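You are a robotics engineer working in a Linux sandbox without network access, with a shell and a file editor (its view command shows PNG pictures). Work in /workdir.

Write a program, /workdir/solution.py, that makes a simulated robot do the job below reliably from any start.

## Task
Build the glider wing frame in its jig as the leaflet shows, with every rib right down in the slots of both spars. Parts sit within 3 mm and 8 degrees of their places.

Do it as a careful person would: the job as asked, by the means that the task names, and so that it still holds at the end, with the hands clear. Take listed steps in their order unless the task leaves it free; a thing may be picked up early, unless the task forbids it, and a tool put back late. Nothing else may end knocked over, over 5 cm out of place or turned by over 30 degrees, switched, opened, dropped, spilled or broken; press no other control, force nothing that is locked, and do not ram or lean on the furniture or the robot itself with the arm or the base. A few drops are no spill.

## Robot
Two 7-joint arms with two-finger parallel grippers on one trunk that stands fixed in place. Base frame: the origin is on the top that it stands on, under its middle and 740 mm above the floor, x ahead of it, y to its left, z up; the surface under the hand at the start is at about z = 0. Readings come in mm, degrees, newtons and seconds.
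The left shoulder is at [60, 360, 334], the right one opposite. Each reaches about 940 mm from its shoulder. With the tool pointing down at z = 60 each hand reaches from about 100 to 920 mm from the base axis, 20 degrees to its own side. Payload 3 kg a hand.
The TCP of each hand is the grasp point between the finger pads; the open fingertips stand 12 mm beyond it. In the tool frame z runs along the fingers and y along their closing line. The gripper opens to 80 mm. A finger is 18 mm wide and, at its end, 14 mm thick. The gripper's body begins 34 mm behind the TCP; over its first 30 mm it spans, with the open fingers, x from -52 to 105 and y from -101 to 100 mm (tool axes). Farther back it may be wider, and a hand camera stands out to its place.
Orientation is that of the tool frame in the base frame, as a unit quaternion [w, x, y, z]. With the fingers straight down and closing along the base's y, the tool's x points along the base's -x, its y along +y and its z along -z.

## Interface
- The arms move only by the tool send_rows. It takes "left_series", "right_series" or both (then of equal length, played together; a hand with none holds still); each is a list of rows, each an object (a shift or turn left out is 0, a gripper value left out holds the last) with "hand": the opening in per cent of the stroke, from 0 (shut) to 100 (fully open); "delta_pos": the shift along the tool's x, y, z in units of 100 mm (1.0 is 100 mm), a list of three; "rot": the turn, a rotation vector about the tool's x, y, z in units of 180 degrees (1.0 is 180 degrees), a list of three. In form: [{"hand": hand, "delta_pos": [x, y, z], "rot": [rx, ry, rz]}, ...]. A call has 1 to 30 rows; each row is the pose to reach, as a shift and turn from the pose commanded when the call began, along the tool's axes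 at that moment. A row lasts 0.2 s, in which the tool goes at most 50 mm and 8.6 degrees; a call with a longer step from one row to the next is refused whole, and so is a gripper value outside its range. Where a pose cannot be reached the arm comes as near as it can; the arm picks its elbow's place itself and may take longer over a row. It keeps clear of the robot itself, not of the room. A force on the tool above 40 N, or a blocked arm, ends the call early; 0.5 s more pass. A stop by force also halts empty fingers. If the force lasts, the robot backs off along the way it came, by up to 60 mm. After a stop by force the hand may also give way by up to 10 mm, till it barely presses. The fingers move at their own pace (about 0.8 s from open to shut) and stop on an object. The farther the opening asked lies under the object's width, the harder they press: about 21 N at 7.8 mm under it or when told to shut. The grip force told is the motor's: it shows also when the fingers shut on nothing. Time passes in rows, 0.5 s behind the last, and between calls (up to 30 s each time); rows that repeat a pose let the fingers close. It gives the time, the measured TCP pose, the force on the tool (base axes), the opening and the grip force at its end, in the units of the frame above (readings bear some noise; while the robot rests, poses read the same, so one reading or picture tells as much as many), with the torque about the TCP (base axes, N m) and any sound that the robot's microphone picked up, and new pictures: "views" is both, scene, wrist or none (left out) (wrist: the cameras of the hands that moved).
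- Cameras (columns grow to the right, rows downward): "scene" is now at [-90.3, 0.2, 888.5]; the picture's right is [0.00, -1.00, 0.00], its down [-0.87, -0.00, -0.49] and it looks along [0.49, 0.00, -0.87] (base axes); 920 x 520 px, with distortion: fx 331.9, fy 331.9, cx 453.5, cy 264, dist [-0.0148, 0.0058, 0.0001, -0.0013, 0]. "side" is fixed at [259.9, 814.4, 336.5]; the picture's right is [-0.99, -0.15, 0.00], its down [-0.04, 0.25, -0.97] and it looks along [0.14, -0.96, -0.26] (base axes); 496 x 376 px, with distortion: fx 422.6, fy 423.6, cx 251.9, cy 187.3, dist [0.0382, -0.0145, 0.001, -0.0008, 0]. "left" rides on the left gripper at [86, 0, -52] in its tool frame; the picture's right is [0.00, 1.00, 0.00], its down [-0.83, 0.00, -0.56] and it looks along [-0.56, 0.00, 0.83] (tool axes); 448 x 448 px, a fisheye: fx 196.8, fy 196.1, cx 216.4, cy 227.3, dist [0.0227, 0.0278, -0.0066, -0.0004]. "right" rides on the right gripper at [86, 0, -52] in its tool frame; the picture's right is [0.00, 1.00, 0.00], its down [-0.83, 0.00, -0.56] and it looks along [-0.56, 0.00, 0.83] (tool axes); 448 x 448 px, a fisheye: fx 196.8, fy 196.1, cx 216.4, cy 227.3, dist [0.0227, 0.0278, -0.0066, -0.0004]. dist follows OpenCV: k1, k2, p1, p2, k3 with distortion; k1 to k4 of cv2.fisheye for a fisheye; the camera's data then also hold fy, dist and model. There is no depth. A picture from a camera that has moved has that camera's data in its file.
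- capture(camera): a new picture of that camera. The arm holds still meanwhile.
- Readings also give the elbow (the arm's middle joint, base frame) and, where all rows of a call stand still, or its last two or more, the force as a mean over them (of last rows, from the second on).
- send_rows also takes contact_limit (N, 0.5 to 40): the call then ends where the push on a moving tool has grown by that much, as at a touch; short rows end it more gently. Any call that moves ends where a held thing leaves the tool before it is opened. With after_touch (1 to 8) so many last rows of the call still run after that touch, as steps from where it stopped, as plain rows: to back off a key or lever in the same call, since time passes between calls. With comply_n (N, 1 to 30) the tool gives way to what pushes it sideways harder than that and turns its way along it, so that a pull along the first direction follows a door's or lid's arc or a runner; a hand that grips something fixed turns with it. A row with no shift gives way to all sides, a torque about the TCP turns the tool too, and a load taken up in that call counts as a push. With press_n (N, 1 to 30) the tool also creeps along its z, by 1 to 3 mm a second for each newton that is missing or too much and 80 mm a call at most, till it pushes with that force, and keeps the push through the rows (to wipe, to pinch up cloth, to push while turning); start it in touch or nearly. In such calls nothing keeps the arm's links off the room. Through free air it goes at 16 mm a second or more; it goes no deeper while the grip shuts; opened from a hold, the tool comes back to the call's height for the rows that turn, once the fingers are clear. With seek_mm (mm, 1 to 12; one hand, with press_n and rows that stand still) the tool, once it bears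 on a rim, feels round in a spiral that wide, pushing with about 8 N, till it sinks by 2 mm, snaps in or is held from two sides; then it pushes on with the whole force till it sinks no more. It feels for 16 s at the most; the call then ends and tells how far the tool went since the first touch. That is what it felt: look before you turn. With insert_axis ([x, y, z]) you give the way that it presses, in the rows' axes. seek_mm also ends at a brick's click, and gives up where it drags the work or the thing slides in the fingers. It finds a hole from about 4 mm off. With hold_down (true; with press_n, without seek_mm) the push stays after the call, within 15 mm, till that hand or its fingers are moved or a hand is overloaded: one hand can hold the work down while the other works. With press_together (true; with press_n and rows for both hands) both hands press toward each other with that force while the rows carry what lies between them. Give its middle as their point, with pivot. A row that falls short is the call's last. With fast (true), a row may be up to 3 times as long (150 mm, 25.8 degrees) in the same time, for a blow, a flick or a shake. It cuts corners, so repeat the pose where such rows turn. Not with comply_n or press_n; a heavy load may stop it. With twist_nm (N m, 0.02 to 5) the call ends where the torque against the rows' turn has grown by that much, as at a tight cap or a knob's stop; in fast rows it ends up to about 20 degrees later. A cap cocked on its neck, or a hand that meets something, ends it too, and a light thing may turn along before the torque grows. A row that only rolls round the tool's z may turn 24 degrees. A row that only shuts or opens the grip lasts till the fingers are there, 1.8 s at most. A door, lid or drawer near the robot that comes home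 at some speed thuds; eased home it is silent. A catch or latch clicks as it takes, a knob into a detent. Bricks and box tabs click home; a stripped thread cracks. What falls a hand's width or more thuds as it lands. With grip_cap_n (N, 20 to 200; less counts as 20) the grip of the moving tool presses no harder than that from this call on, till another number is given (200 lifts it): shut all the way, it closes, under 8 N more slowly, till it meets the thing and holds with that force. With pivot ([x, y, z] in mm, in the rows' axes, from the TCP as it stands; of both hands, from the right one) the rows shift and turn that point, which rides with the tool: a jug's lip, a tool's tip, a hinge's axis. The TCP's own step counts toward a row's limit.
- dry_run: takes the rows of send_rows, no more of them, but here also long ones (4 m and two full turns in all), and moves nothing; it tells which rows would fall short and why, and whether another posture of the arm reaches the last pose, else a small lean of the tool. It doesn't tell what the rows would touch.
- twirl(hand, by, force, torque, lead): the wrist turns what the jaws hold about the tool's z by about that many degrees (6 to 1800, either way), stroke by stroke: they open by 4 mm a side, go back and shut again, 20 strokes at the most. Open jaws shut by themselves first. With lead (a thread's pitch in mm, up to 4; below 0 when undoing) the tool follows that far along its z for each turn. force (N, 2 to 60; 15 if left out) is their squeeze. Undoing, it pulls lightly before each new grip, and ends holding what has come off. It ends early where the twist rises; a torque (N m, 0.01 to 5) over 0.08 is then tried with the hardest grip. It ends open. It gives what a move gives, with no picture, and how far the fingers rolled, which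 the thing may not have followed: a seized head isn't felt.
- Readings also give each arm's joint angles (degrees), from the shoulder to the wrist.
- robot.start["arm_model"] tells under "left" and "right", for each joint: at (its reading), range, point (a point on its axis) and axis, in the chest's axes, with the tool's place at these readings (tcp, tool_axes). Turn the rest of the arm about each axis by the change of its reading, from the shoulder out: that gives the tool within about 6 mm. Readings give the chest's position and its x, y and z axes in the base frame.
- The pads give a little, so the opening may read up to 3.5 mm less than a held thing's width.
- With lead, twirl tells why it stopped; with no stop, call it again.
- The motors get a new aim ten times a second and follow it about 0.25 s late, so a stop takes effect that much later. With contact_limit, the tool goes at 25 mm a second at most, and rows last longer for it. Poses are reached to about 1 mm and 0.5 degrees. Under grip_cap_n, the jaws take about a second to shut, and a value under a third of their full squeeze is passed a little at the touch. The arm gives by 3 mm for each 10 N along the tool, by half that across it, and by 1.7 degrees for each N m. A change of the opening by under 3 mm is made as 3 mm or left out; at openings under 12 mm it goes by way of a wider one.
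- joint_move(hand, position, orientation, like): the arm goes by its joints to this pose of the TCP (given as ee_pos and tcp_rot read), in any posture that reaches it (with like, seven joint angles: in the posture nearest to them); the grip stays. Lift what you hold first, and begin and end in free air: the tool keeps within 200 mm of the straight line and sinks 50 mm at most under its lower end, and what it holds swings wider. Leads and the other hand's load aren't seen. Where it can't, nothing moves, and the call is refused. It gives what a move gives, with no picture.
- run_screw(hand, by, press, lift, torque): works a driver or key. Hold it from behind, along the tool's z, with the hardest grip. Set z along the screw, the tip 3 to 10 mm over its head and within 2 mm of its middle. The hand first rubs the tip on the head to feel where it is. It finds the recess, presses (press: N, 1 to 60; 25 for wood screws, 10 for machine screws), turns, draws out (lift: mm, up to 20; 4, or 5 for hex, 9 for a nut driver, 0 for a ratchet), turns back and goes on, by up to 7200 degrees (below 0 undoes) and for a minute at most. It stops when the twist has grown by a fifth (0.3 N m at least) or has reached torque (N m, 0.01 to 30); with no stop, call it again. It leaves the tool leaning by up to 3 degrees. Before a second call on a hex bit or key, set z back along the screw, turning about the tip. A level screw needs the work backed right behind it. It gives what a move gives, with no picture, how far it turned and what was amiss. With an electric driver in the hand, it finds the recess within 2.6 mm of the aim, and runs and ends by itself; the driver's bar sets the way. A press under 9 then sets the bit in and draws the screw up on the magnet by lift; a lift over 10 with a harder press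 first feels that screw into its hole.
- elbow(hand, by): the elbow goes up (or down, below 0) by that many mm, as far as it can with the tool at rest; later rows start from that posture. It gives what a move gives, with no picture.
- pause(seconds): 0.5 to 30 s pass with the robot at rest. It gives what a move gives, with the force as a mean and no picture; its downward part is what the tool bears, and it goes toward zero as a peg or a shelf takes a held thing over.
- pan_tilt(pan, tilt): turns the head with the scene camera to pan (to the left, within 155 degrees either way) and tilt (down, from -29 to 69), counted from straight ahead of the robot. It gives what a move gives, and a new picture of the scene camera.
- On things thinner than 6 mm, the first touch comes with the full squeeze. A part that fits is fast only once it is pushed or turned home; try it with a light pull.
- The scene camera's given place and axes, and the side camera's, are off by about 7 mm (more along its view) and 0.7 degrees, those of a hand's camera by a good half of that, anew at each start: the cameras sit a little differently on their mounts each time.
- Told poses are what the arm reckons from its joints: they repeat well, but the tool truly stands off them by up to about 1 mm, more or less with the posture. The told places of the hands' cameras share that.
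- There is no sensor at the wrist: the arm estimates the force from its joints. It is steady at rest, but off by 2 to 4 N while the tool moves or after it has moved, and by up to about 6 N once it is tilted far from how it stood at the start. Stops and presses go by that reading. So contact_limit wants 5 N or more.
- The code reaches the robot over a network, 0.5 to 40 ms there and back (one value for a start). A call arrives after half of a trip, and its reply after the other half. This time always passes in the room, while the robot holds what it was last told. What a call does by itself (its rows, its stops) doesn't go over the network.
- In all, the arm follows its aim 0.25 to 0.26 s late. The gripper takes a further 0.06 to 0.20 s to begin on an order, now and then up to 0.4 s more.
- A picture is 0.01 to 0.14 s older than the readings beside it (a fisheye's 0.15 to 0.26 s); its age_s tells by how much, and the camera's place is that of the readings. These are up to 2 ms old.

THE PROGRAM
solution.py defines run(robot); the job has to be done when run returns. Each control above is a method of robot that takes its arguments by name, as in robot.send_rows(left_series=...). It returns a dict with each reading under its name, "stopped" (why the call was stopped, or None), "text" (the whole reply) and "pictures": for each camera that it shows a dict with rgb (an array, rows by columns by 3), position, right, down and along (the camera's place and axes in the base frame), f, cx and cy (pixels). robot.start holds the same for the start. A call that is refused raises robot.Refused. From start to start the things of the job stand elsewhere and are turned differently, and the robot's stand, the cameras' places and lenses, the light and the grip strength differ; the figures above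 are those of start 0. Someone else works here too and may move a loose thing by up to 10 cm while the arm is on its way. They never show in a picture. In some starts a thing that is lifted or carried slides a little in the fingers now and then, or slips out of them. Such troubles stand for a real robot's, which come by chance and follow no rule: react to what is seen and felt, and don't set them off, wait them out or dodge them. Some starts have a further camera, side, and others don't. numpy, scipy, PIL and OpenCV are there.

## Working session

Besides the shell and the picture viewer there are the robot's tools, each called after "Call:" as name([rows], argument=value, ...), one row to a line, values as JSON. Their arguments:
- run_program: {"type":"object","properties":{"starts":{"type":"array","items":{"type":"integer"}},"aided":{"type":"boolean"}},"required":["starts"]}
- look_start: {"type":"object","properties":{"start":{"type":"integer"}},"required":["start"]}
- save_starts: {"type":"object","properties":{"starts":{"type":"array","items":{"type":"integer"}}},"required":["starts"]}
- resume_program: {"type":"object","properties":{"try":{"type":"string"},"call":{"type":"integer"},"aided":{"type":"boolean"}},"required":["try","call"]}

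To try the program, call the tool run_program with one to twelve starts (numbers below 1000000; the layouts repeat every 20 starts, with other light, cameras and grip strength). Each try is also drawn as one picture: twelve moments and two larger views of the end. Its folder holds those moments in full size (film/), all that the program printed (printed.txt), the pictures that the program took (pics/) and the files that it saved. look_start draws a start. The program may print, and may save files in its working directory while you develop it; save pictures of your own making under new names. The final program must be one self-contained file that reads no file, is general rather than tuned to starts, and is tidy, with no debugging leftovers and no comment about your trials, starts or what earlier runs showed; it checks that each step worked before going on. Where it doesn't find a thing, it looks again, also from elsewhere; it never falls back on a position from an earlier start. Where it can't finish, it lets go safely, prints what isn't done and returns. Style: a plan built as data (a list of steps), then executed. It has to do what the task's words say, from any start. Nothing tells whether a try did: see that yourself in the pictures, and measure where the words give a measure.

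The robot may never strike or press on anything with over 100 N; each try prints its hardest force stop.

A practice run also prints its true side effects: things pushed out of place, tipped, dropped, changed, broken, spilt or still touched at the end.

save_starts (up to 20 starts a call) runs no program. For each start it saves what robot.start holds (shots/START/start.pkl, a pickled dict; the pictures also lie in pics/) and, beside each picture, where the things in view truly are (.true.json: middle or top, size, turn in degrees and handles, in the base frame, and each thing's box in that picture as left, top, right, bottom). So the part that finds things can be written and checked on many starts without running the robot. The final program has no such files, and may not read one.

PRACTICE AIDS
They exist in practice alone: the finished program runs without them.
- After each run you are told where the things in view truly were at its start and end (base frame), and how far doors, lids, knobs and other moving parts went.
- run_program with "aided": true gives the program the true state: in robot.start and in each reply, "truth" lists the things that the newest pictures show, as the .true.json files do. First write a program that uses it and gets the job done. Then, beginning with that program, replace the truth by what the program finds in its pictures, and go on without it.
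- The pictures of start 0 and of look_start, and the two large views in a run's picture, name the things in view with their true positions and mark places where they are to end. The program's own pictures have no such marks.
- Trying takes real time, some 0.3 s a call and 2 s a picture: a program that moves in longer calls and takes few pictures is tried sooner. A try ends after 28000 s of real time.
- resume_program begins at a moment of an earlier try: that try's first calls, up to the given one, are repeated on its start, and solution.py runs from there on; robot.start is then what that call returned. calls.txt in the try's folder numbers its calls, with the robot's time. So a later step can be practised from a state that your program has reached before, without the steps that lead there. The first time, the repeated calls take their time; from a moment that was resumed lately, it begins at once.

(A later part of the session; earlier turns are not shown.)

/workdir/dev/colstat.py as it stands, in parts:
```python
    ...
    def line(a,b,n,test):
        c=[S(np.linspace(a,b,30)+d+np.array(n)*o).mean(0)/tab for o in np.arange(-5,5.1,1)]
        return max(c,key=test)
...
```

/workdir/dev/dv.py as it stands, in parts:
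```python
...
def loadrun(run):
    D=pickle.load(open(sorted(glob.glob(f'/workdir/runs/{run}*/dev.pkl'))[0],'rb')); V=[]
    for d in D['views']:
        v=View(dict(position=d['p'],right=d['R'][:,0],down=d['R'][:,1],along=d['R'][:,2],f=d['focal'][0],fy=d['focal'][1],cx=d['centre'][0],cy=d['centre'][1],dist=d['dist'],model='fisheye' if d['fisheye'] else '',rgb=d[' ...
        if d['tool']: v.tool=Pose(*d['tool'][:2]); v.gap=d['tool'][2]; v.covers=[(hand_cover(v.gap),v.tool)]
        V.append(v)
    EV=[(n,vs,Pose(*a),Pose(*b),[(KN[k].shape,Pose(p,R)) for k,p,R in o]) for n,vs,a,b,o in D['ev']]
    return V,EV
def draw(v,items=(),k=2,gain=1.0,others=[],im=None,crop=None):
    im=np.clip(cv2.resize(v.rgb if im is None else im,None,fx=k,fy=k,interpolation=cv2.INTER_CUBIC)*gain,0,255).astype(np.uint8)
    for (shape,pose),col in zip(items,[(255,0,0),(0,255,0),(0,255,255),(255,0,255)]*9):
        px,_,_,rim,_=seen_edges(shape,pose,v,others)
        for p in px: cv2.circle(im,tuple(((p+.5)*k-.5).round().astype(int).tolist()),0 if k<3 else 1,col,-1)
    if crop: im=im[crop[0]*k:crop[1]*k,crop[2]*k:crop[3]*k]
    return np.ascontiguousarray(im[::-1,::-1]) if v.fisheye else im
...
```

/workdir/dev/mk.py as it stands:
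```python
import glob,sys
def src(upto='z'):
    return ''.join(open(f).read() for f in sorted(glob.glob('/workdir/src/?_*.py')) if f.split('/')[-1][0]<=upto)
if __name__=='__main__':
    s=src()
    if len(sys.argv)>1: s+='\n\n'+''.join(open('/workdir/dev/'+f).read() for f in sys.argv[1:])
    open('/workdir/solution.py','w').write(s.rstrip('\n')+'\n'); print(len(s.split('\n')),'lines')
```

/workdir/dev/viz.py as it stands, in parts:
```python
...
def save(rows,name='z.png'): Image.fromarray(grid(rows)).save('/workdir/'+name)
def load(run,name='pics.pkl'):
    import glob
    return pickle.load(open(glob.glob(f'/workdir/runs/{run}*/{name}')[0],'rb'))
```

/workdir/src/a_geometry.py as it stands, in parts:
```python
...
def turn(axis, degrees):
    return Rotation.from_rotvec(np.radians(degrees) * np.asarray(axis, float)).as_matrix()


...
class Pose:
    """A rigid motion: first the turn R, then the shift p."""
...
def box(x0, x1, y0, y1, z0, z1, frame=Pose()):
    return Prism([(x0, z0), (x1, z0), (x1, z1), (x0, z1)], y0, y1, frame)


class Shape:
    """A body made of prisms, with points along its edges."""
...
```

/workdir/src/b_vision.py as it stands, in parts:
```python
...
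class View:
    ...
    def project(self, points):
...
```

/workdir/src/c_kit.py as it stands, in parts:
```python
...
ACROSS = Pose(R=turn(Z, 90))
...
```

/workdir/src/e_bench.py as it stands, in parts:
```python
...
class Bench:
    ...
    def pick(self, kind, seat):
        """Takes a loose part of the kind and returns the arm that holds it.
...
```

```bash
cd /workdir
python dev/mk.py log.py; ls runs/045_start32/ runs/045_start32/pics runs/045_start32/film | head -40; python - <<'E'
import json,glob
T=json.load(open('/workdir/shots/12/pics/000_scene.true.json'))
print([k for k in T]); 
for t in T['things']:
    if t['name'] in('carbon tube','servo saddle','main spar'): print(t)
print([t['name'] for t in T['things']])
E
cat > dev/t19.py <<'E'
from dv import *
def ortho(v,z,x0,x1,y0,y1,k=4,step=10):
    xs=np.arange(x1,x0,-1/k); ys=np.arange(y1,y0,-1/k)
    G=np.stack(np.meshgrid(xs,ys,[z],indexing='ij'),-1)[:,:,0]
    im=cv2.remap(v.rgb,v.project(G).astype(np.float32),None,cv2.INTER_CUBIC)
    im=np.clip(im*1.5,0,255).astype(np.uint8)
    for x in range(int(x0)+step,int(x1),step):
        r=int((x1-x)*k); cv2.line(im,(0,r),(10,r),(255,0,0),1); cv2.putText(im,str(x),(12,r+4),0,.4,(255,0,0))
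    for y in range(int(y0)+step,int(y1),step):
        c=int((y1-y)*k); cv2.line(im,(c,0),(c,10),(255,0,0),1)
        if y%(2*step)==0: cv2.putText(im,str(y),(c-12,22),0,.4,(255,0,0))
    return im
if __name__=='__main__':
    V,EV=loadrun('043_start27')
    for i,v in enumerate(V): print(i,v.pose.p.round(),end='; ')
E
cd dev; python t19.py
```

```text
1381 lines
runs/045_start32/:
calls.txt
film
film.png
pics
printed.txt
solution.py

runs/045_start32/film:
00_0s.png
01_18s.png
02_29s.png
03_47s.png
04_63s.png
05_75s.png
06_91s.png
07_103s.png
08_123s.png
09_147s.png
10_164s.png
11_185s.png

runs/045_start32/pics:
000_left.json
000_left.png
000_right.json
000_right.png
000_scene.json
000_scene.png
000_side.json
000_side.png
003_scene.json
003_scene.png
['time_s', 'things']
{'name': 'main spar', 'centre': [521.0, -55.0, 20.0], 'size': [340.0, 5.0, 20.0], 'yaw': -90.0, 'tilt': 0, 'foot_top_z': [10.0, 30.0], 'box': [416, 232, 535, 240]}
{'name': 'carbon tube', 'centre': [432.0, -42.0, 10.0], 'size': [340.0, 8.0, 8.0], 'yaw': -91.0, 'tilt': 2, 'foot_top_z': [0.0, 21.0], 'box': [410, 259, 532, 269]}
{'name': 'servo saddle', 'centre': [617.0, -383.0, 20.0], 'size': [52.0, 40.0, 40.0], 'yaw': 124.0, 'tilt': 0, 'foot_top_z': [0.0, 40.0], 'box': [570, 205, 593, 225]}
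['main spar', 'rear spar', 'wing rib', 'wing rib', 'wing rib', 'wing rib', 'wing rib', 'wing rib', 'carbon tube', 'servo saddle', 'leaflet', 'balsa carton', 'film carton']
0 [-92.   0. 887.]; 1 [294. -69. 189.]; 2 [265. -60. 176.]; 3 [304. -59. 192.]; 4 [304.  33. 131.]; 5 [292. -44. 181.]; 6 [262. -57. 169.]; 7 [300. -62. 184.]; 8 [ 300. -148.  125.]; 9 [-90.  -4. 882.]; 10 [407. -52. 156.]; 11 [459.  32. 124.]; 12 [319.  33. 101.]; 13 [241. -56. 156.]; 14 [436. -56. 158.]; 15 [468.  33. 121.]; 16 [257.  34. 106.]; 17 [180. -56. 160.]; 18 [374. 168. 163.]; 19 [267. 247. 160.]; 20 [176. -84. 137.]; 21 [ 376. -323.  164.]; 22 [ 265. -400.  152.]; 23 [176. -26. 130.]; 24 [373. 122. 163.]; 25 [266. 202. 160.]; 26 [ 176. -144.  136.]; 27 [ 357. -234.  163.]; 28 [ 265. -310.  152.]; 29 [176.  34. 128.]; 30 [364. 210. 162.]; 31 [267. 292. 160.]; 32 [ 176. -204.  136.]; 33 [ 370. -279.  161.]; 34 [ 266. -355.  153.]; 35 [176.  94. 130.]; 36 [373. -54. 151.]; 37 [452.  34. 126.]; 38 [279.  33. 122.]; 39 [202. -56. 172.]; 40 [202. -56. 172.]; 41 [ 501. -384.  148.]; 42 [ 449. -335.  147.]; 43 [ 528. -417.  127.]; 44 [ 317. -143.  125.]; 45 [393. -55. 158.]; 
```

```bash
cd /workdir/dev; cat > t20.py <<'E'
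from t19 import *
V,EV=loadrun('043_start27')
save([[ortho(V[36],10,400,570,-240,130,4)],[ortho(V[30],8,260,480,150,350,4),ortho(V[33],8,260,480,-440,-270,4)]])
E
python t20.py
```

```text
(no output)
```

View /workdir/z.png

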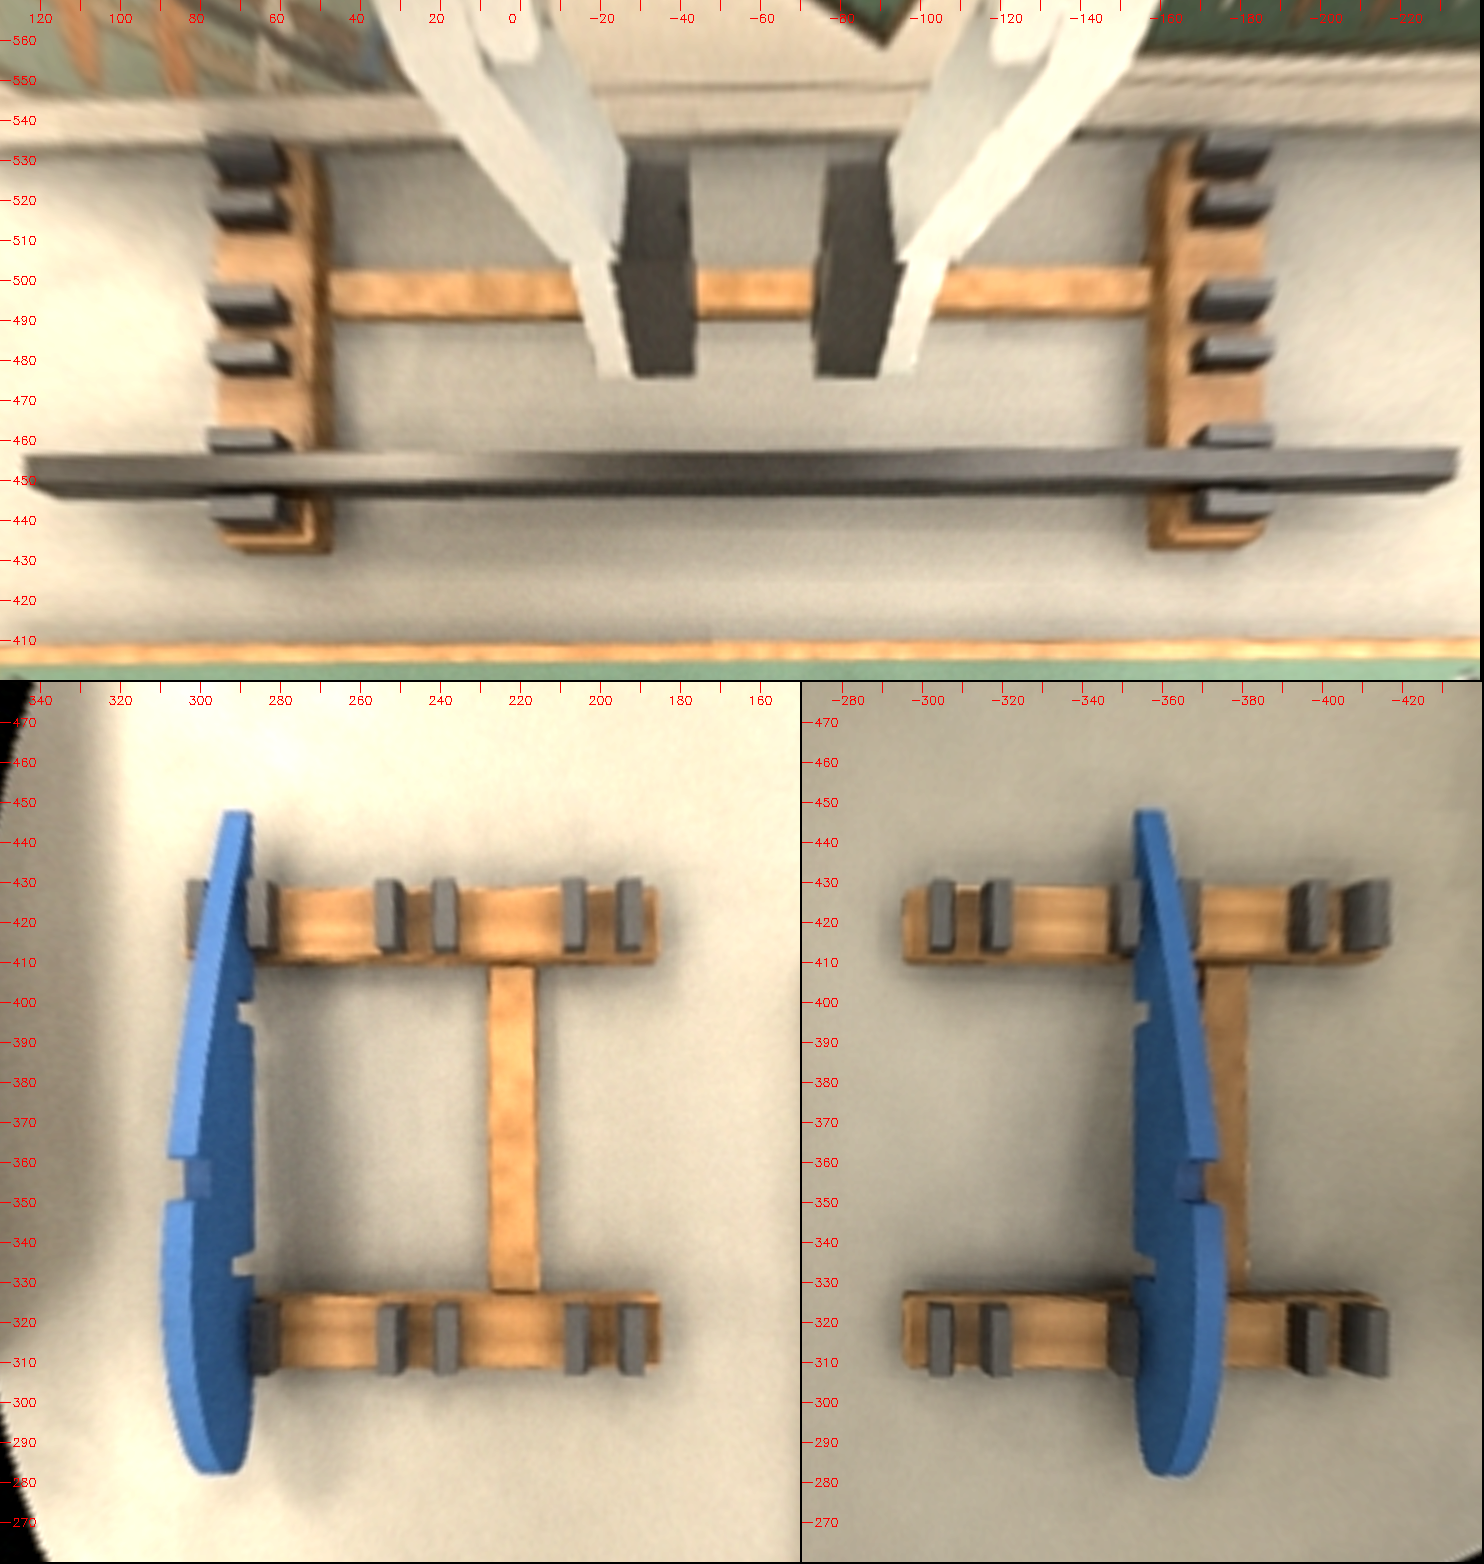

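```bash
cd /workdir/dev; cat > t21.py <<'E'
from t19 import *
V,EV=loadrun('043_start27')
def pegs(at, gap, along, z0, z1, frame=Pose()):
    return [box(along - 8, along + 8, *sorted((at + s * gap / 2, at + s * (gap / 2 + 5))), z0, z1, frame) for s in (-1, 1)]
def rack(half_span, rail, height, slots, peg, bar):
    reach=max(slots)+14
    P=[box(-half_span, half_span, bar - 6, bar + 6, 0, 3)]
    for x in (-half_span, half_span):
        P+=[box(x - rail, x + rail, -reach, reach, 0, height)]+[p for at,gap in slots.items() for p in pegs(at,gap,x,height,peg)]
    return Shape(*P)
SR=rack(120,10,10,{-36:8,0:8,36:11},18,-18); RR=rack(50,9,8,{-45:8.5,0:8.5,45:8.5},14,-22.5)
JP=Shape(*[p for x in (0,62) for y in (-120,120) for p in pegs(-x,6.5,y,0,8,ACROSS)],*[box(x-6,x+6,*sorted((s*171,s*177)),0,8) for x in (0,62) for s in (-1,1)])
def z(v,shape,pose,at,r=42,k=7):
    c=v.project([at])[0].astype(int); return draw(v,[(shape,pose)],k,1.4,crop=(max(0,c[1]-r),c[1]+r,max(0,c[0]-r),c[0]+r))
sp=Pose((485,-55,0),turn(Z,90)); rp=Pose((368,245,0)); J=Pose((255,-55,9))
save([[z(V[37],SR,sp,(470,65,10)),z(V[37],SR,sp,(520,65,10)),z(V[36],SR,sp,(485,-175,10))],[z(V[31],RR,rp,(318,220,10)),z(V[30],RR,rp,(418,220,10)),z(V[12],JP,J,(255,80,10))],[z(V[2],JP,J,(255,90,10)),z(V[4],JP,J,(317,90,10)),z(V[8],JP,J,(317,-200,10))]])
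E
python t21.py
```

```text
(no output)
```

View /workdir/z.png

```text
read_image /workdir/z.png failed: ret.returncode=1, ret.stderr=b'convert: the picture is 1770x4297 pixels; each side may be at most 4096\n'
```

```bash
cd /workdir/dev; sed -i 's/c=v.project(\[at\])\[0\].astype(int); return/c=v.project([at])[0].astype(int).clip(r,447-r); return/' t21.py; python t21.py
```

```text
(no output)
```

View /workdir/z.png

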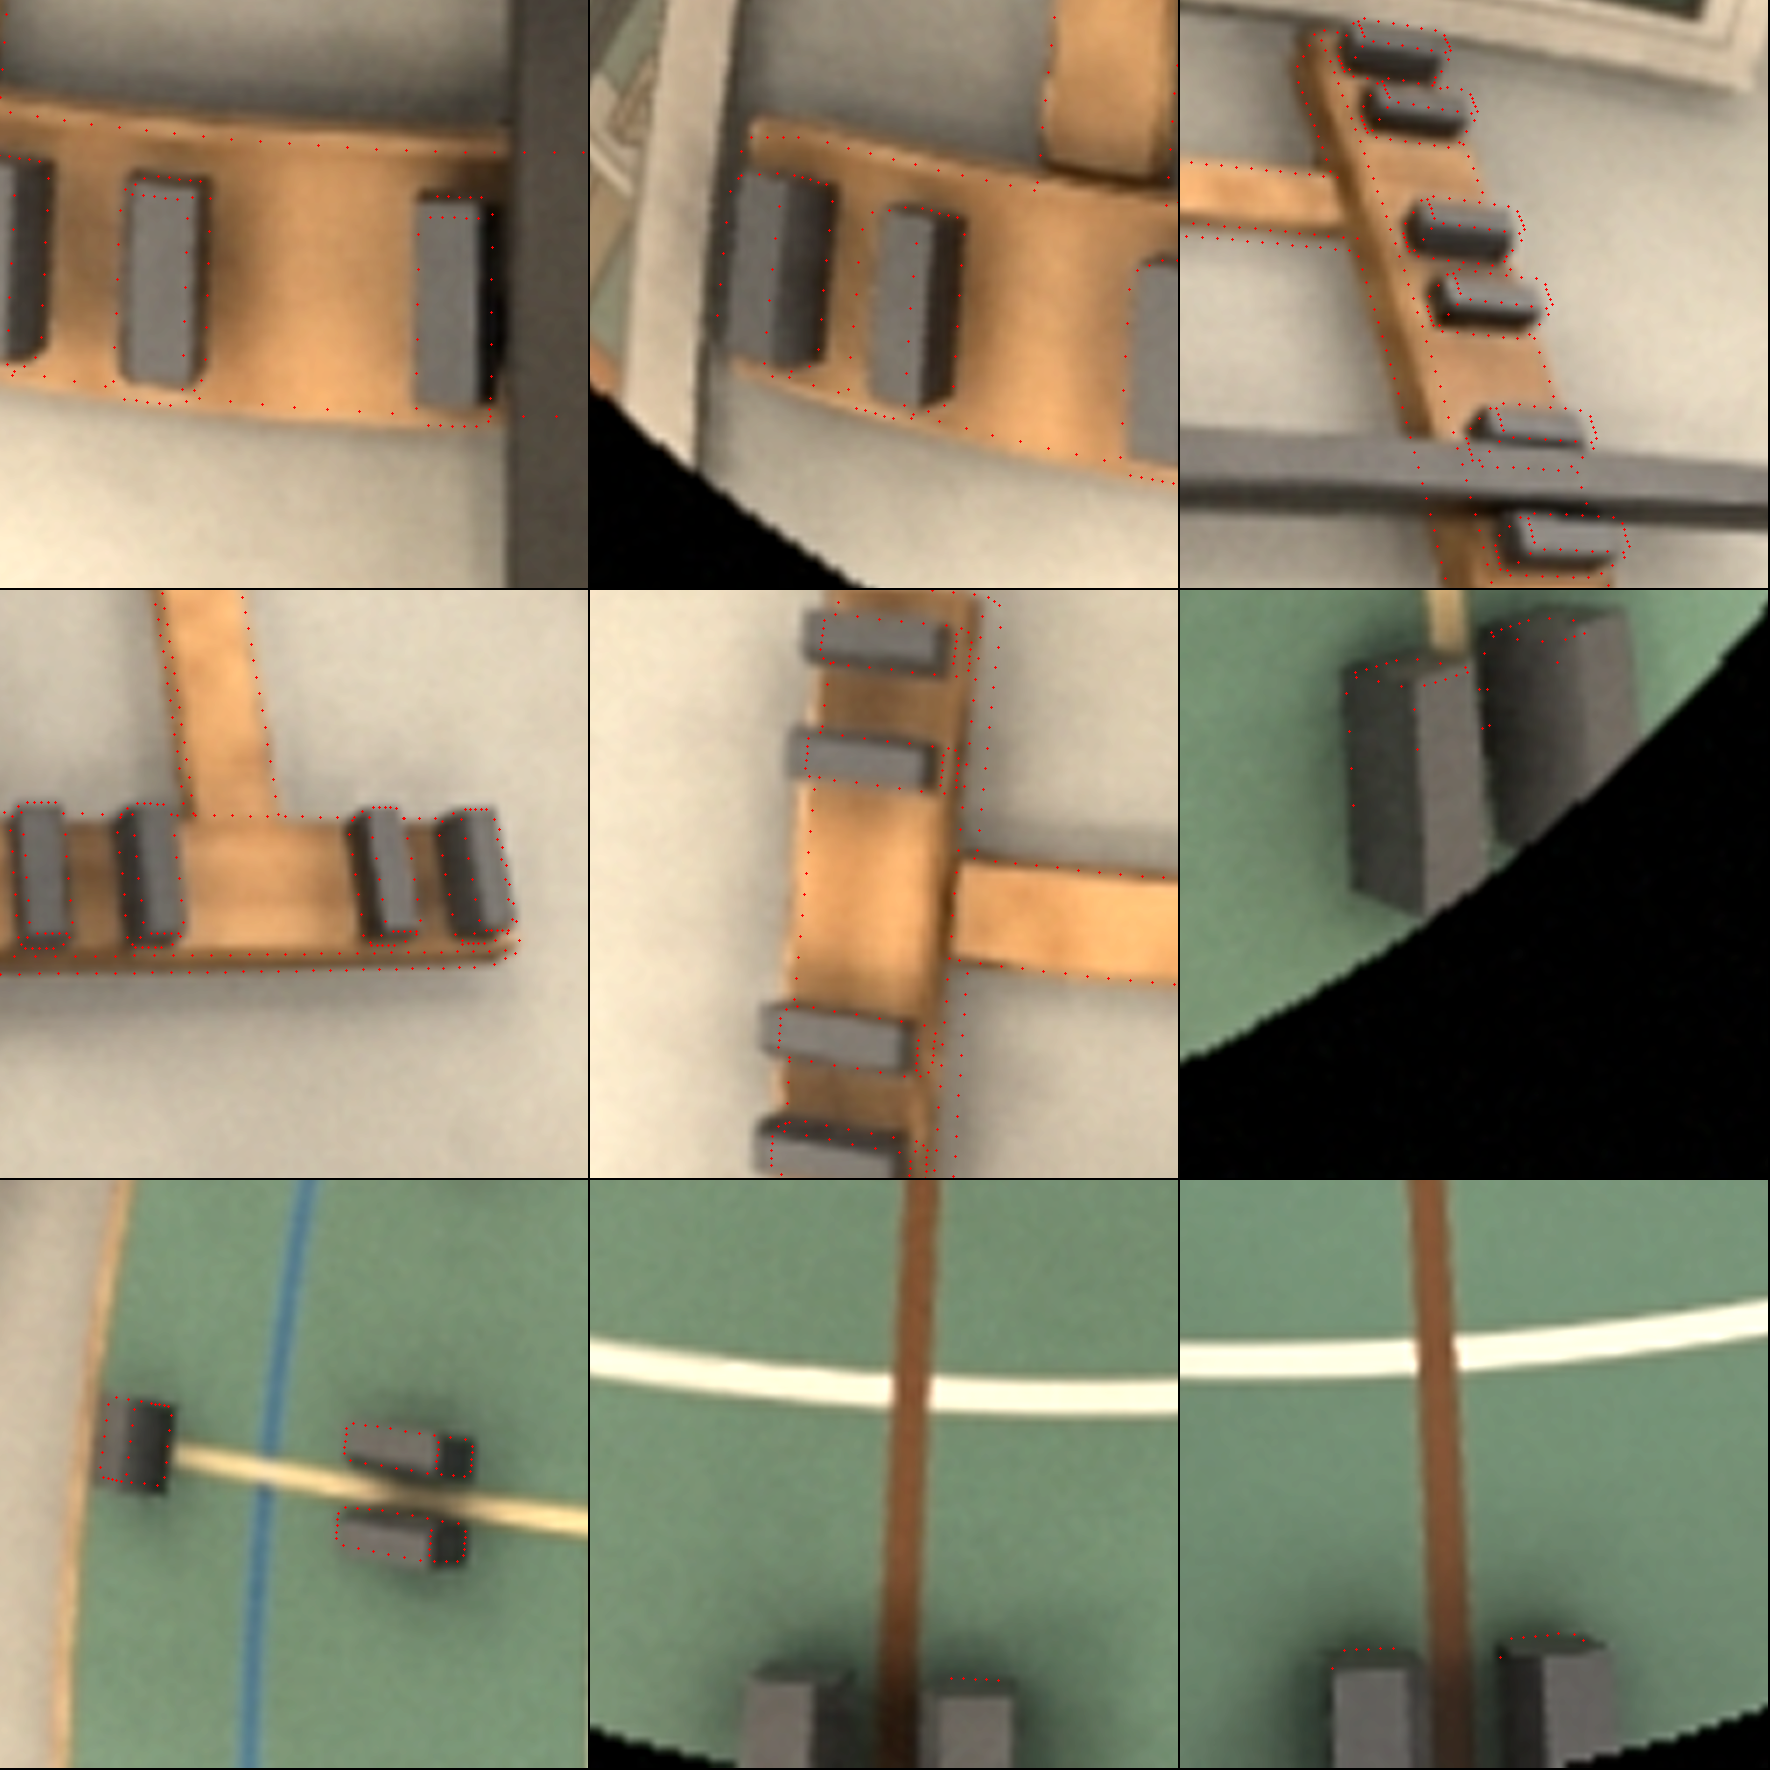

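```bash
cd /workdir && wc -l src/* && cat src/a_geometry.py src/b_vision.py
```

```text
  159 src/a_geometry.py
  259 src/b_vision.py
  153 src/c_kit.py
  133 src/d_arm.py
  507 src/e_bench.py
   51 src/f_plan.py
 1262 total
import copy
import itertools
from dataclasses import dataclass

import cv2
import numpy as np
from scipy.ndimage import gaussian_filter1d
from scipy.optimize import least_squares
from scipy.spatial.transform import Rotation

# ---------------------------------------------------------------- geometry (mm, degrees)

X, Y, Z = np.eye(3)


def turn(axis, degrees):
    return Rotation.from_rotvec(np.radians(degrees) * np.asarray(axis, float)).as_matrix()


def unit(v):
    return v / (np.linalg.norm(v, axis=-1, keepdims=True) + 1e-12)


def ramp(value, low, high):
    return np.clip((value - low) / (high - low), 0, 1)


class Pose:
    """A rigid motion: first the turn R, then the shift p."""

    def __init__(self, p=(0, 0, 0), R=np.eye(3)):
        self.p, self.R = np.array(p, float), np.array(R, float)

    def __call__(self, points):
        return np.asarray(points, float) @ self.R.T + self.p

    def __mul__(self, other):
        return Pose(self(other.p), self.R @ other.R)

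    def inv(self):
        return Pose(-self.R.T @ self.p, self.R.T)

    def shifted(self, by):
        return Pose(self.p + by, self.R)

    def nudged(self, step):
        """Moved along and about its own axes: three shifts, three turns."""
        return self * Pose(step[:3], Rotation.from_rotvec(np.radians(step[3:6])).as_matrix())

    def to(self, other):
        """The step for nudged() that leads to the other pose."""
        d = self.inv() * other
        return np.r_[d.p, np.degrees(Rotation.from_matrix(d.R).as_rotvec())]

    def off(self, other):
        """Distance and angle to the other pose."""
        return np.linalg.norm(self.to(other).reshape(2, 3), axis=1)

    @property
    def yaw(self):
        return float(np.degrees(np.arctan2(self.R[1, 0], self.R[0, 0])))


class Prism:
    """An outline in its frame's x-z plane (counter-clockwise), drawn out along y from y0 to y1."""

    def __init__(self, outline, y0, y1, frame=Pose()):
        self.outline, self.frame = np.array(outline, float), frame
        self.low = np.insert(self.outline.min(0), 1, y0)
        self.high = np.insert(self.outline.max(0), 1, y1)
        self.mask = np.zeros(np.ceil((self.high - self.low)[::-2] * 4 + 9).astype(int), np.uint8)
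        cv2.fillPoly(self.mask, [np.round((self.outline - self.low[::2] + 1) * 64).astype(np.int32)], 1, shift=4)
        self.mask = cv2.erode(self.mask, np.ones((3, 3), np.uint8))

    def blocks(self, start, end):
        """Which of the sight lines from the points start to the point end pass through it."""
        way = np.where(np.abs(end - start) < 1e-6, 1e-6, end - start)
        a, b = (self.low + 0.2 - start) / way, (self.high - 0.2 - start) / way
        enter, leave = np.minimum(a, b).max(1).clip(0), np.maximum(a, b).min(1).clip(None, 1)
        hit = enter < leave
        if hit.any():
            t = enter[hit, None] + (leave - enter)[hit, None] * np.linspace(0, 1, 24)
            inside = start[hit, None] + way[hit, None] * t[..., None]
            cell = np.round((inside - self.low + 1) * 4).astype(int)
            hit[hit] = self.mask[cell[..., 2], cell[..., 0]].any(1)
        return hit

    def edges(self, spacing):
        """Rows of a point on an edge, the edge's direction and the normals of its two faces; and a weight for each row.

        A long straight edge weighs no more than one of 16 points.
        """
        corners = np.insert(self.outline, 1, 0, axis=1)
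        sides = np.roll(corners, -1, 0) - corners
        normals = np.cross(Y, unit(sides))
        y0, y1 = self.low[1], self.high[1]
        edges = []
        for corner, side, normal, before in zip(corners, sides, normals, np.roll(normals, 1, 0)):
            n = int(round(np.linalg.norm(side) / spacing))
            edges += [[(corner + (i + 0.5) / n * side + y * Y, unit(side), normal, s * Y) for i in range(n)] for y, s in ((y0, -1), (y1, 1))]
            n = max(int(12.5 / spacing), int(round((y1 - y0) / spacing)), 1)
            edges.append([(corner + y * Y, Y, normal, before) for y in np.linspace(y0, y1, n + 2)[1:-1]])
        rows = np.array([row for edge in edges for row in edge]) @ self.frame.R.T
        rows[:, 0] += self.frame.p
        return rows, [min(1, 16 / len(edge)) for edge in edges for _ in edge]


def box(x0, x1, y0, y1, z0, z1, frame=Pose()):
    return Prism([(x0, z0), (x1, z0), (x1, z1), (x0, z1)], y0, y1, frame)


class Shape:
    """A body made of prisms, with points along its edges."""

    def __init__(self, *prisms, spacing=2.5):
        self.prisms = prisms
        rows, self.weight = map(np.concatenate, zip(*[prism.edges(spacing) for prism in prisms]))
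        self.points, self.along, self.face_a, self.face_b = rows.transpose(1, 0, 2)

    def lengthwise(self):
        """The shape for a view along it: edges that run with the view, close to its middle, do not count."""
        shape = copy.copy(self)
        shape.weight = self.weight * ((np.abs(self.along[:, 1]) > 0.9) | (np.abs(self.points[:, 1]) > 10))
        return shape


def joined(bodies):
    """One shape made of the bodies, a list of (shape, pose)."""
    return Shape(*[Prism(p.outline, p.low[1], p.high[1], pose * p.frame) for shape, pose in bodies for p in shape.prisms])


def hidden(points, eye, bodies):
    """Which points are hidden from the eye by the bodies."""
    out = np.zeros(len(points), bool)
    for shape, pose in bodies:
        for prism in shape.prisms:
            back = (pose * prism.frame).inv()
            out |= prism.blocks(back(points), back(eye))
    return out


def clearance(points, bodies):
    """The least distance from the points to boxes round the bodies; below 0 where they overlap."""
    least = np.inf
    for shape, pose in bodies:
        for prism in shape.prisms:
            local = (pose * prism.frame).inv()(points)
            beyond = np.maximum(prism.low - local, local - prism.high)
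            least = min(least, (np.linalg.norm(beyond.clip(0), axis=1) + beyond.max(1).clip(None, 0)).min())
    return least


def between(start, end, pace, turn_pace):
    """Evenly spaced poses from start (left out) to end, at most pace and turn_pace apart."""
    step = start.to(end)
    count = int(np.ceil(max(*(start.off(end) / (pace, turn_pace)), 1)))
    return [start.nudged(step * (n + 1) / count) for n in range(count)]


# ---------------------------------------------------------------- vision


@dataclass(frozen=True)
class Paint:
    """A colour: its tint under white light, and its brightness against the surroundings."""
    tint: tuple
    leeway: float
    darkest: float = 0.0
    brightest: float = 99.0


class View:
    """A picture in linear light, with its lens and the camera's pose (axes: right, down, along)."""

    def __init__(self, picture):
        self.pose = Pose(picture['position'], np.c_[picture['right'], picture['down'], picture['along']])
        self.focal = np.array([picture['f'], picture.get('fy', picture['f'])])
        self.centre = np.array([picture['cx'], picture['cy']])
        self.dist = np.asarray(picture['dist'], float)
        self.fisheye = picture.get('model') == 'fisheye'
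        self.rgb = np.asarray(picture['rgb'], np.uint8)
        self.light = cv2.GaussianBlur((self.rgb.astype(np.float32) / 255) ** 2.2, (0, 0), 0.7) + 5e-4
        self.covers = []

    def project(self, points):
        x, y, z = np.moveaxis(self.pose.inv()(points), -1, 0)
        k = self.dist
        if self.fisheye:
            r = np.hypot(x, y) + 1e-9
            t = np.minimum(np.arctan2(r, z), 1.6)
            s = t * (1 + t**2 * (k[0] + t**2 * (k[1] + t**2 * (k[2] + t**2 * k[3])))) / r
            u, v = x * s, y * s
        else:
            x, y = (np.clip(c / np.maximum(z, 1.0), -2, 2) for c in (x, y))
            r2 = x * x + y * y
            s = 1 + r2 * (k[0] + r2 * (k[1] + r2 * k[4]))
            u = x * s + 2 * k[2] * x * y + k[3] * (r2 + 2 * x * x)
            v = y * s + k[2] * (r2 + 2 * y * y) + 2 * k[3] * x * y
        return np.stack([u, v], -1) * self.focal + self.centre

    def inside(self, pixels):
        height, width = self.rgb.shape[:2]
        ok = (pixels > 3).all(-1) & (pixels < (width - 4, height - 4)).all(-1)
        return ok & (np.linalg.norm(pixels - self.centre, axis=-1) < (1.1 if self.fisheye else 2) * self.focal[0])

    def shows(self, points, bodies):
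        """Which points are in the picture and hidden neither by the hand nor by the bodies."""
        ok = self.inside(self.project(points))
        ok[ok] = ~hidden(points[ok], self.pose.p, self.covers + bodies)
        return ok

    def read(self, pixels, image):
        """The image's values at these pixels, in the pixels' shape."""
        flat = pixels.reshape(-1, 2).astype(np.float32)
        grid = np.resize(flat, (len(flat) // 1024 + 1, 1024, 2))
        values = cv2.remap(image, grid, None, cv2.INTER_LINEAR, borderMode=cv2.BORDER_REPLICATE)
        return values.reshape(grid.shape[0] * 1024, -1)[:len(flat)].reshape(pixels.shape[:-1] + image.shape[2:])

    def likeness(self, paint):
        """An image, 0 to 1, of how much each pixel looks like the paint."""
        level = self.light.mean(2)
        tint = self.light / level[..., None]
        greyish = (np.ptp(tint, axis=2) < 0.8) & (tint[..., 1] < 1.1) & (level > 0.01) & (level < 0.8)
        tint = tint / np.median(tint[greyish], axis=0)
        tint = tint / tint.mean(2, keepdims=True) - 1
        wanted = np.array(paint.tint) - 1
        strength = np.clip(tint @ wanted / (wanted @ wanted + 1e-6), 0.65, 1.5)
        miss = np.linalg.norm(tint - strength[..., None] * wanted, axis=2)
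        window = 2 * int(70 * self.focal[0] / max(self.pose.p[2] * 1.2, 100)) + 1
        around = cv2.medianBlur((255 * level.clip(0, 1) ** (1 / 2.2)).astype(np.uint8), window)
        contrast = level / ((around / 255) ** 2.2 + 1e-3)
        lit = ramp(contrast, 0.7 * paint.darkest, paint.darkest + 1e-3) * ramp(-contrast, -1.8 * paint.brightest, -paint.brightest)
        return (lit * np.exp(-((miss / paint.leeway) ** 2))).astype(np.float32)

    def uncovered(self, bodies):
        """An image that is 0 where the hand or the bodies are, and 1 elsewhere."""
        height, width = self.rgb.shape[:2]
        pixels = np.stack(np.meshgrid(np.arange(1.0, width + 1, 3), np.arange(1.0, height + 1, 3)), -1)
        lens = cv2.fisheye if self.fisheye else cv2
        rays = lens.undistortPoints(((pixels - self.centre) / self.focal).reshape(-1, 1, 2), np.eye(3), self.dist)[:, 0]
        far = self.pose(2000 * unit(np.c_[rays, np.ones(len(rays))]))
        free = ~hidden(far, self.pose.p, self.covers + bodies).reshape(pixels.shape[:2])
        return cv2.erode(free.repeat(3, 0).repeat(3, 1)[:height, :width].astype(np.uint8), np.ones((3, 3), np.uint8))


def sweep(views, paint, probes, others, centre, span, cell, yaws, lifts=(0,)):
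    """Slides a pattern of probes (x, y, z, weight) over the table, within span of the centre.

    Returns the peaks, best first, as (score, pose).
    """
    images = [view.likeness(paint) * view.uncovered(others) for view in views]
    n, margin = int(span / cell), int(np.hypot(*probes[:, :2].T).max() / cell) + 2
    ticks = cell * np.arange(-n - margin, n + margin + 1)
    ground = np.stack(np.meshgrid(centre[0] + ticks, centre[1] + ticks, [0.0], indexing='ij'), -1)[:, :, 0]
    layers = {}

    def layer(z):
        if z not in layers:
            pixels = [view.project(ground + z * Z) for view in views]
            inside = [view.inside(p) for view, p in zip(views, pixels)]
            total = sum(view.read(p, image) * ok for view, p, image, ok in zip(views, pixels, images, inside))
            layers[z] = (total / np.maximum(sum(inside), 1)).astype(np.float32)
        return layers[z]

    poses = list(itertools.product(lifts, yaws))
    best, which = np.full((2 * n + 1,) * 2, -9, np.float32), np.zeros((2 * n + 1,) * 2, int)
    for number, (lift, yaw) in enumerate(poses):
        score = np.zeros_like(best)
        cells = np.round(probes[:, :3] @ turn(Z, yaw).T[:, :2] / cell).astype(int) + margin
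        for (i, j), (z, weight) in zip(cells, probes[:, 2:]):
            score = cv2.scaleAdd(layer(cell * round((z + lift) / cell))[i:i + 2 * n + 1, j:j + 2 * n + 1], weight, score)
        which[score > best] = number
        best = np.maximum(best, score)
    peaks = np.argwhere((best == cv2.dilate(best, np.ones((9, 9), np.uint8))) & (best > 0.1))
    found = []
    for i, j in sorted(peaks, key=lambda ij: -best[tuple(ij)])[:60]:
        lift, yaw = poses[which[i, j]]
        found.append((float(best[i, j]), Pose(ground[i + margin, j + margin] + lift * Z, turn(Z, yaw))))
    return found


def image_normals(view, points, along):
    pixels = view.project(points)
    tangent = unit(view.project(points + 0.2 * along) - pixels)
    return pixels, np.stack([-tangent[..., 1], tangent[..., 0]], -1)


def summit(values, steps, best):
    """Where each row of values peaks, to a fraction of a step, given the index best of its top."""
    left, top, right = (values[np.arange(len(best)), best + i] for i in (-1, 0, 1))
    return steps[best] + 0.5 * (steps[1] - steps[0]) * ((left - right) / (left - 2 * top + right - 1e-9)).clip(-1, 1), top


def profiles(view, pixels, normals, steps):
    """The light along each normal, scaled so that its differences count about as grey levels do."""
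    light = view.read(pixels[:, None] + normals[:, None] * steps[:, None], view.light)
    return 116 * light / (light.mean((1, 2), keepdims=True) + 0.004) ** 0.55


def edge_profiles(view, pixels, normals, reach):
    """Offsets (px) along the normals, the change of colour at each, and where that change peaks."""
    steps = np.arange(-reach - 1.0, reach + 1.01, 0.5)
    light = profiles(view, pixels, normals, steps)
    slope = np.linalg.norm(light[:, 2:] - light[:, :-2], axis=2)
    peaks = np.pad((slope[:, 1:-1] >= slope[:, :-2]) & (slope[:, 1:-1] >= slope[:, 2:]), ((0, 0), (1, 1)))
    return steps[1:-1], slope, peaks


def find_edges(view, pixels, normals, reach):
    """Offset (px) and strength of the best colour edge along each normal."""
    steps, slope, peaks = edge_profiles(view, pixels, normals, reach)
    merit = peaks * np.sqrt(slope) * np.exp(-0.5 * (steps / reach) ** 2)
    offset, strength = summit(slope, steps, merit.argmax(1).clip(1))
    return offset, strength * peaks.any(1)


def find_lines(view, pixels, normals, reach):
    """Offset (px) and strength of the clearest thin line along each normal."""
    steps = np.arange(-reach - 4.0, reach + 4.01, 0.5)
    beside = normals[:, ::-1] * (1, -1)
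    light = gaussian_filter1d(np.mean([profiles(view, pixels + s * beside, normals, steps) for s in (-1, 0, 1)], 0), 2, axis=1)
    mid = light[:, 7:-7]
    ridge = np.sqrt(((mid - light[:, :-14]) * (mid - light[:, 14:])).sum(2).clip(0))
    return summit(ridge, steps[7:-7], ridge[:, 1:-1].argmax(1) + 1)


def seen_edges(shape, pose, view, others):
    """The shape's edge points that the view shows.

    Returns their pixels, their outward normals, how far each of the six steps moves them along these,
    which of them lie on the silhouette, and their weights.
    """
    sight = unit(pose.inv()(view.pose.p) - shape.points)
    a, b = (sight * shape.face_a).sum(1), (sight * shape.face_b).sum(1)
    rim = (a > 0) != (b > 0)
    crease = (np.minimum(a, b) > 0.2) & ((shape.face_a * shape.face_b).sum(1) < 0.6)
    index = np.flatnonzero((rim | crease) & (np.abs((sight * shape.along).sum(1)) < 0.97))
    index = index[view.shows(pose(shape.points[index] + 0.4 * sight[index]), [(shape, pose)] + others)]
    points = shape.points[index]
    pixels, normals = image_normals(view, pose(points), shape.along[index] @ pose.R.T)
    outward = view.project(pose(points + 0.1 * (shape.face_a + shape.face_b)[index])) - pixels
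    normals[(normals * outward).sum(1) < 0] *= -1
    slope = [((view.project(pose.nudged(0.01 * e)(points)) - pixels) * normals).sum(1) / 0.01 for e in np.eye(6)]
    return pixels, normals, np.stack(slope, 1), rim[index], shape.weight[index]


def align(shape, paint, pose, views, others, spans, blur=1.0, doubt=0.01):
    """Tries a grid of steps, up to spans either way, for the shape that lies best on edges and round the paint.

    doubt is what a step to the end of a span costs.
    """
    count = min(41, int(3e4 ** (1 / np.count_nonzero(spans)))) | 1
    steps = np.array(list(itertools.product(*[np.linspace(-span, span, count if span else 1) for span in spans])), np.float32)
    score = -doubt * ((steps / np.maximum(spans, 1e-3)) ** 2).sum(1)
    for view in views:
        pixels, normals, slope, rim, worth = seen_edges(shape, pose, view, others)
        offsets, change, peaks = edge_profiles(view, pixels, normals, 40)
        painted = view.read(pixels[:, None] + normals[:, None] * offsets[:, None], view.likeness(paint))
        enclosed = rim[:, None] * (np.roll(painted, 4, 1) - np.roll(painted, -4, 1))
        merit = gaussian_filter1d(5 * blur * peaks * ramp(change, 2, 8) + 0.5 * enclosed, 2 * blur, axis=1)
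        for row, moves in zip(merit * worth[:, None], slope):
            score += np.interp(steps @ moves, offsets, row) / max(worth.sum(), 50)
    return pose.nudged(steps[score.argmax()])


def refine(shape, pose, views, others, freedom, reaches=(3, 2, 2, 1.5, 1.5)):
    """Fits the shape's edges to the views. freedom: how far each of the six steps may be off.

    Returns the pose and the least share of its edges that a view bears out.
    """
    first, freedom = pose, np.maximum(np.asarray(freedom, float), 1e-3)
    for reach in reaches:
        found = []
        for number, view in enumerate(views):
            pixels, normals, slope, _, worth = seen_edges(shape, pose, view, others)
            found.append((slope, worth, *find_edges(view, pixels, normals, reach), np.full(len(worth), number)))
        slope, worth, offset, strength, view_of = map(np.concatenate, zip(*found))
        step, drift = np.zeros(6), first.to(pose)
        for _ in range(4):
            miss = offset - slope @ step
            weight = worth * ramp(strength, 2, 10) / (1 + (miss / (0.25 * reach)) ** 2) ** 2
            step = np.linalg.solve((slope.T * weight) @ slope + np.diag(freedom**-2), (slope.T * weight) @ offset - drift / freedom**2)
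        pose = pose.nudged(step)
    matched = worth * (np.abs(miss) < 0.8) * (strength > 3)
    return pose, min(matched[view_of == n].sum() / max(worth[view_of == n].sum(), 20) for n in range(len(views)))


def fit_lines(lines, pose, views, others, freedom, camera_freedom, reaches):
    """Fits printed lines (points, directions) to the views, and with them the camera's seat on its mount.

    The views' poses are corrected. Returns the pose and the share of the lines that was found.
    """
    leeway = np.maximum(np.r_[freedom, camera_freedom], 1e-3)
    told = [view.pose for view in views]

    def settle(steps):
        for view, at in zip(views, told):
            view.pose = at.nudged(steps[6:])
        return pose.nudged(steps[:6])

    def misses(steps):
        at = settle(steps)
        return np.concatenate([((view.project(at(points)) - pixels) * normals).sum(1) * weight
                               for view, (points, pixels, normals, weight) in zip(views, found)] + [0.2 * steps / leeway])

    steps = np.zeros(12)
    for reach in reaches:
        at, found = settle(steps), []
        for view in views:
            points, along = (a[view.shows(at(lines[0]), others)] for a in lines)
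            pixels, normals = image_normals(view, at(points), along @ at.R.T)
            offset, strength = find_lines(view, pixels, normals, reach)
            found.append((points, pixels + offset[:, None] * normals, normals, ramp(strength, 1, 4)))
        steps = least_squares(misses, steps, x_scale=leeway, loss='cauchy', f_scale=reach / 6, max_nfev=25).x
    matched = (np.abs(misses(steps)[:-12]) < 0.8) & (np.concatenate([f[3] for f in found]) > 0.5)
    return settle(steps), matched.sum() / max(len(matched), 50)
```

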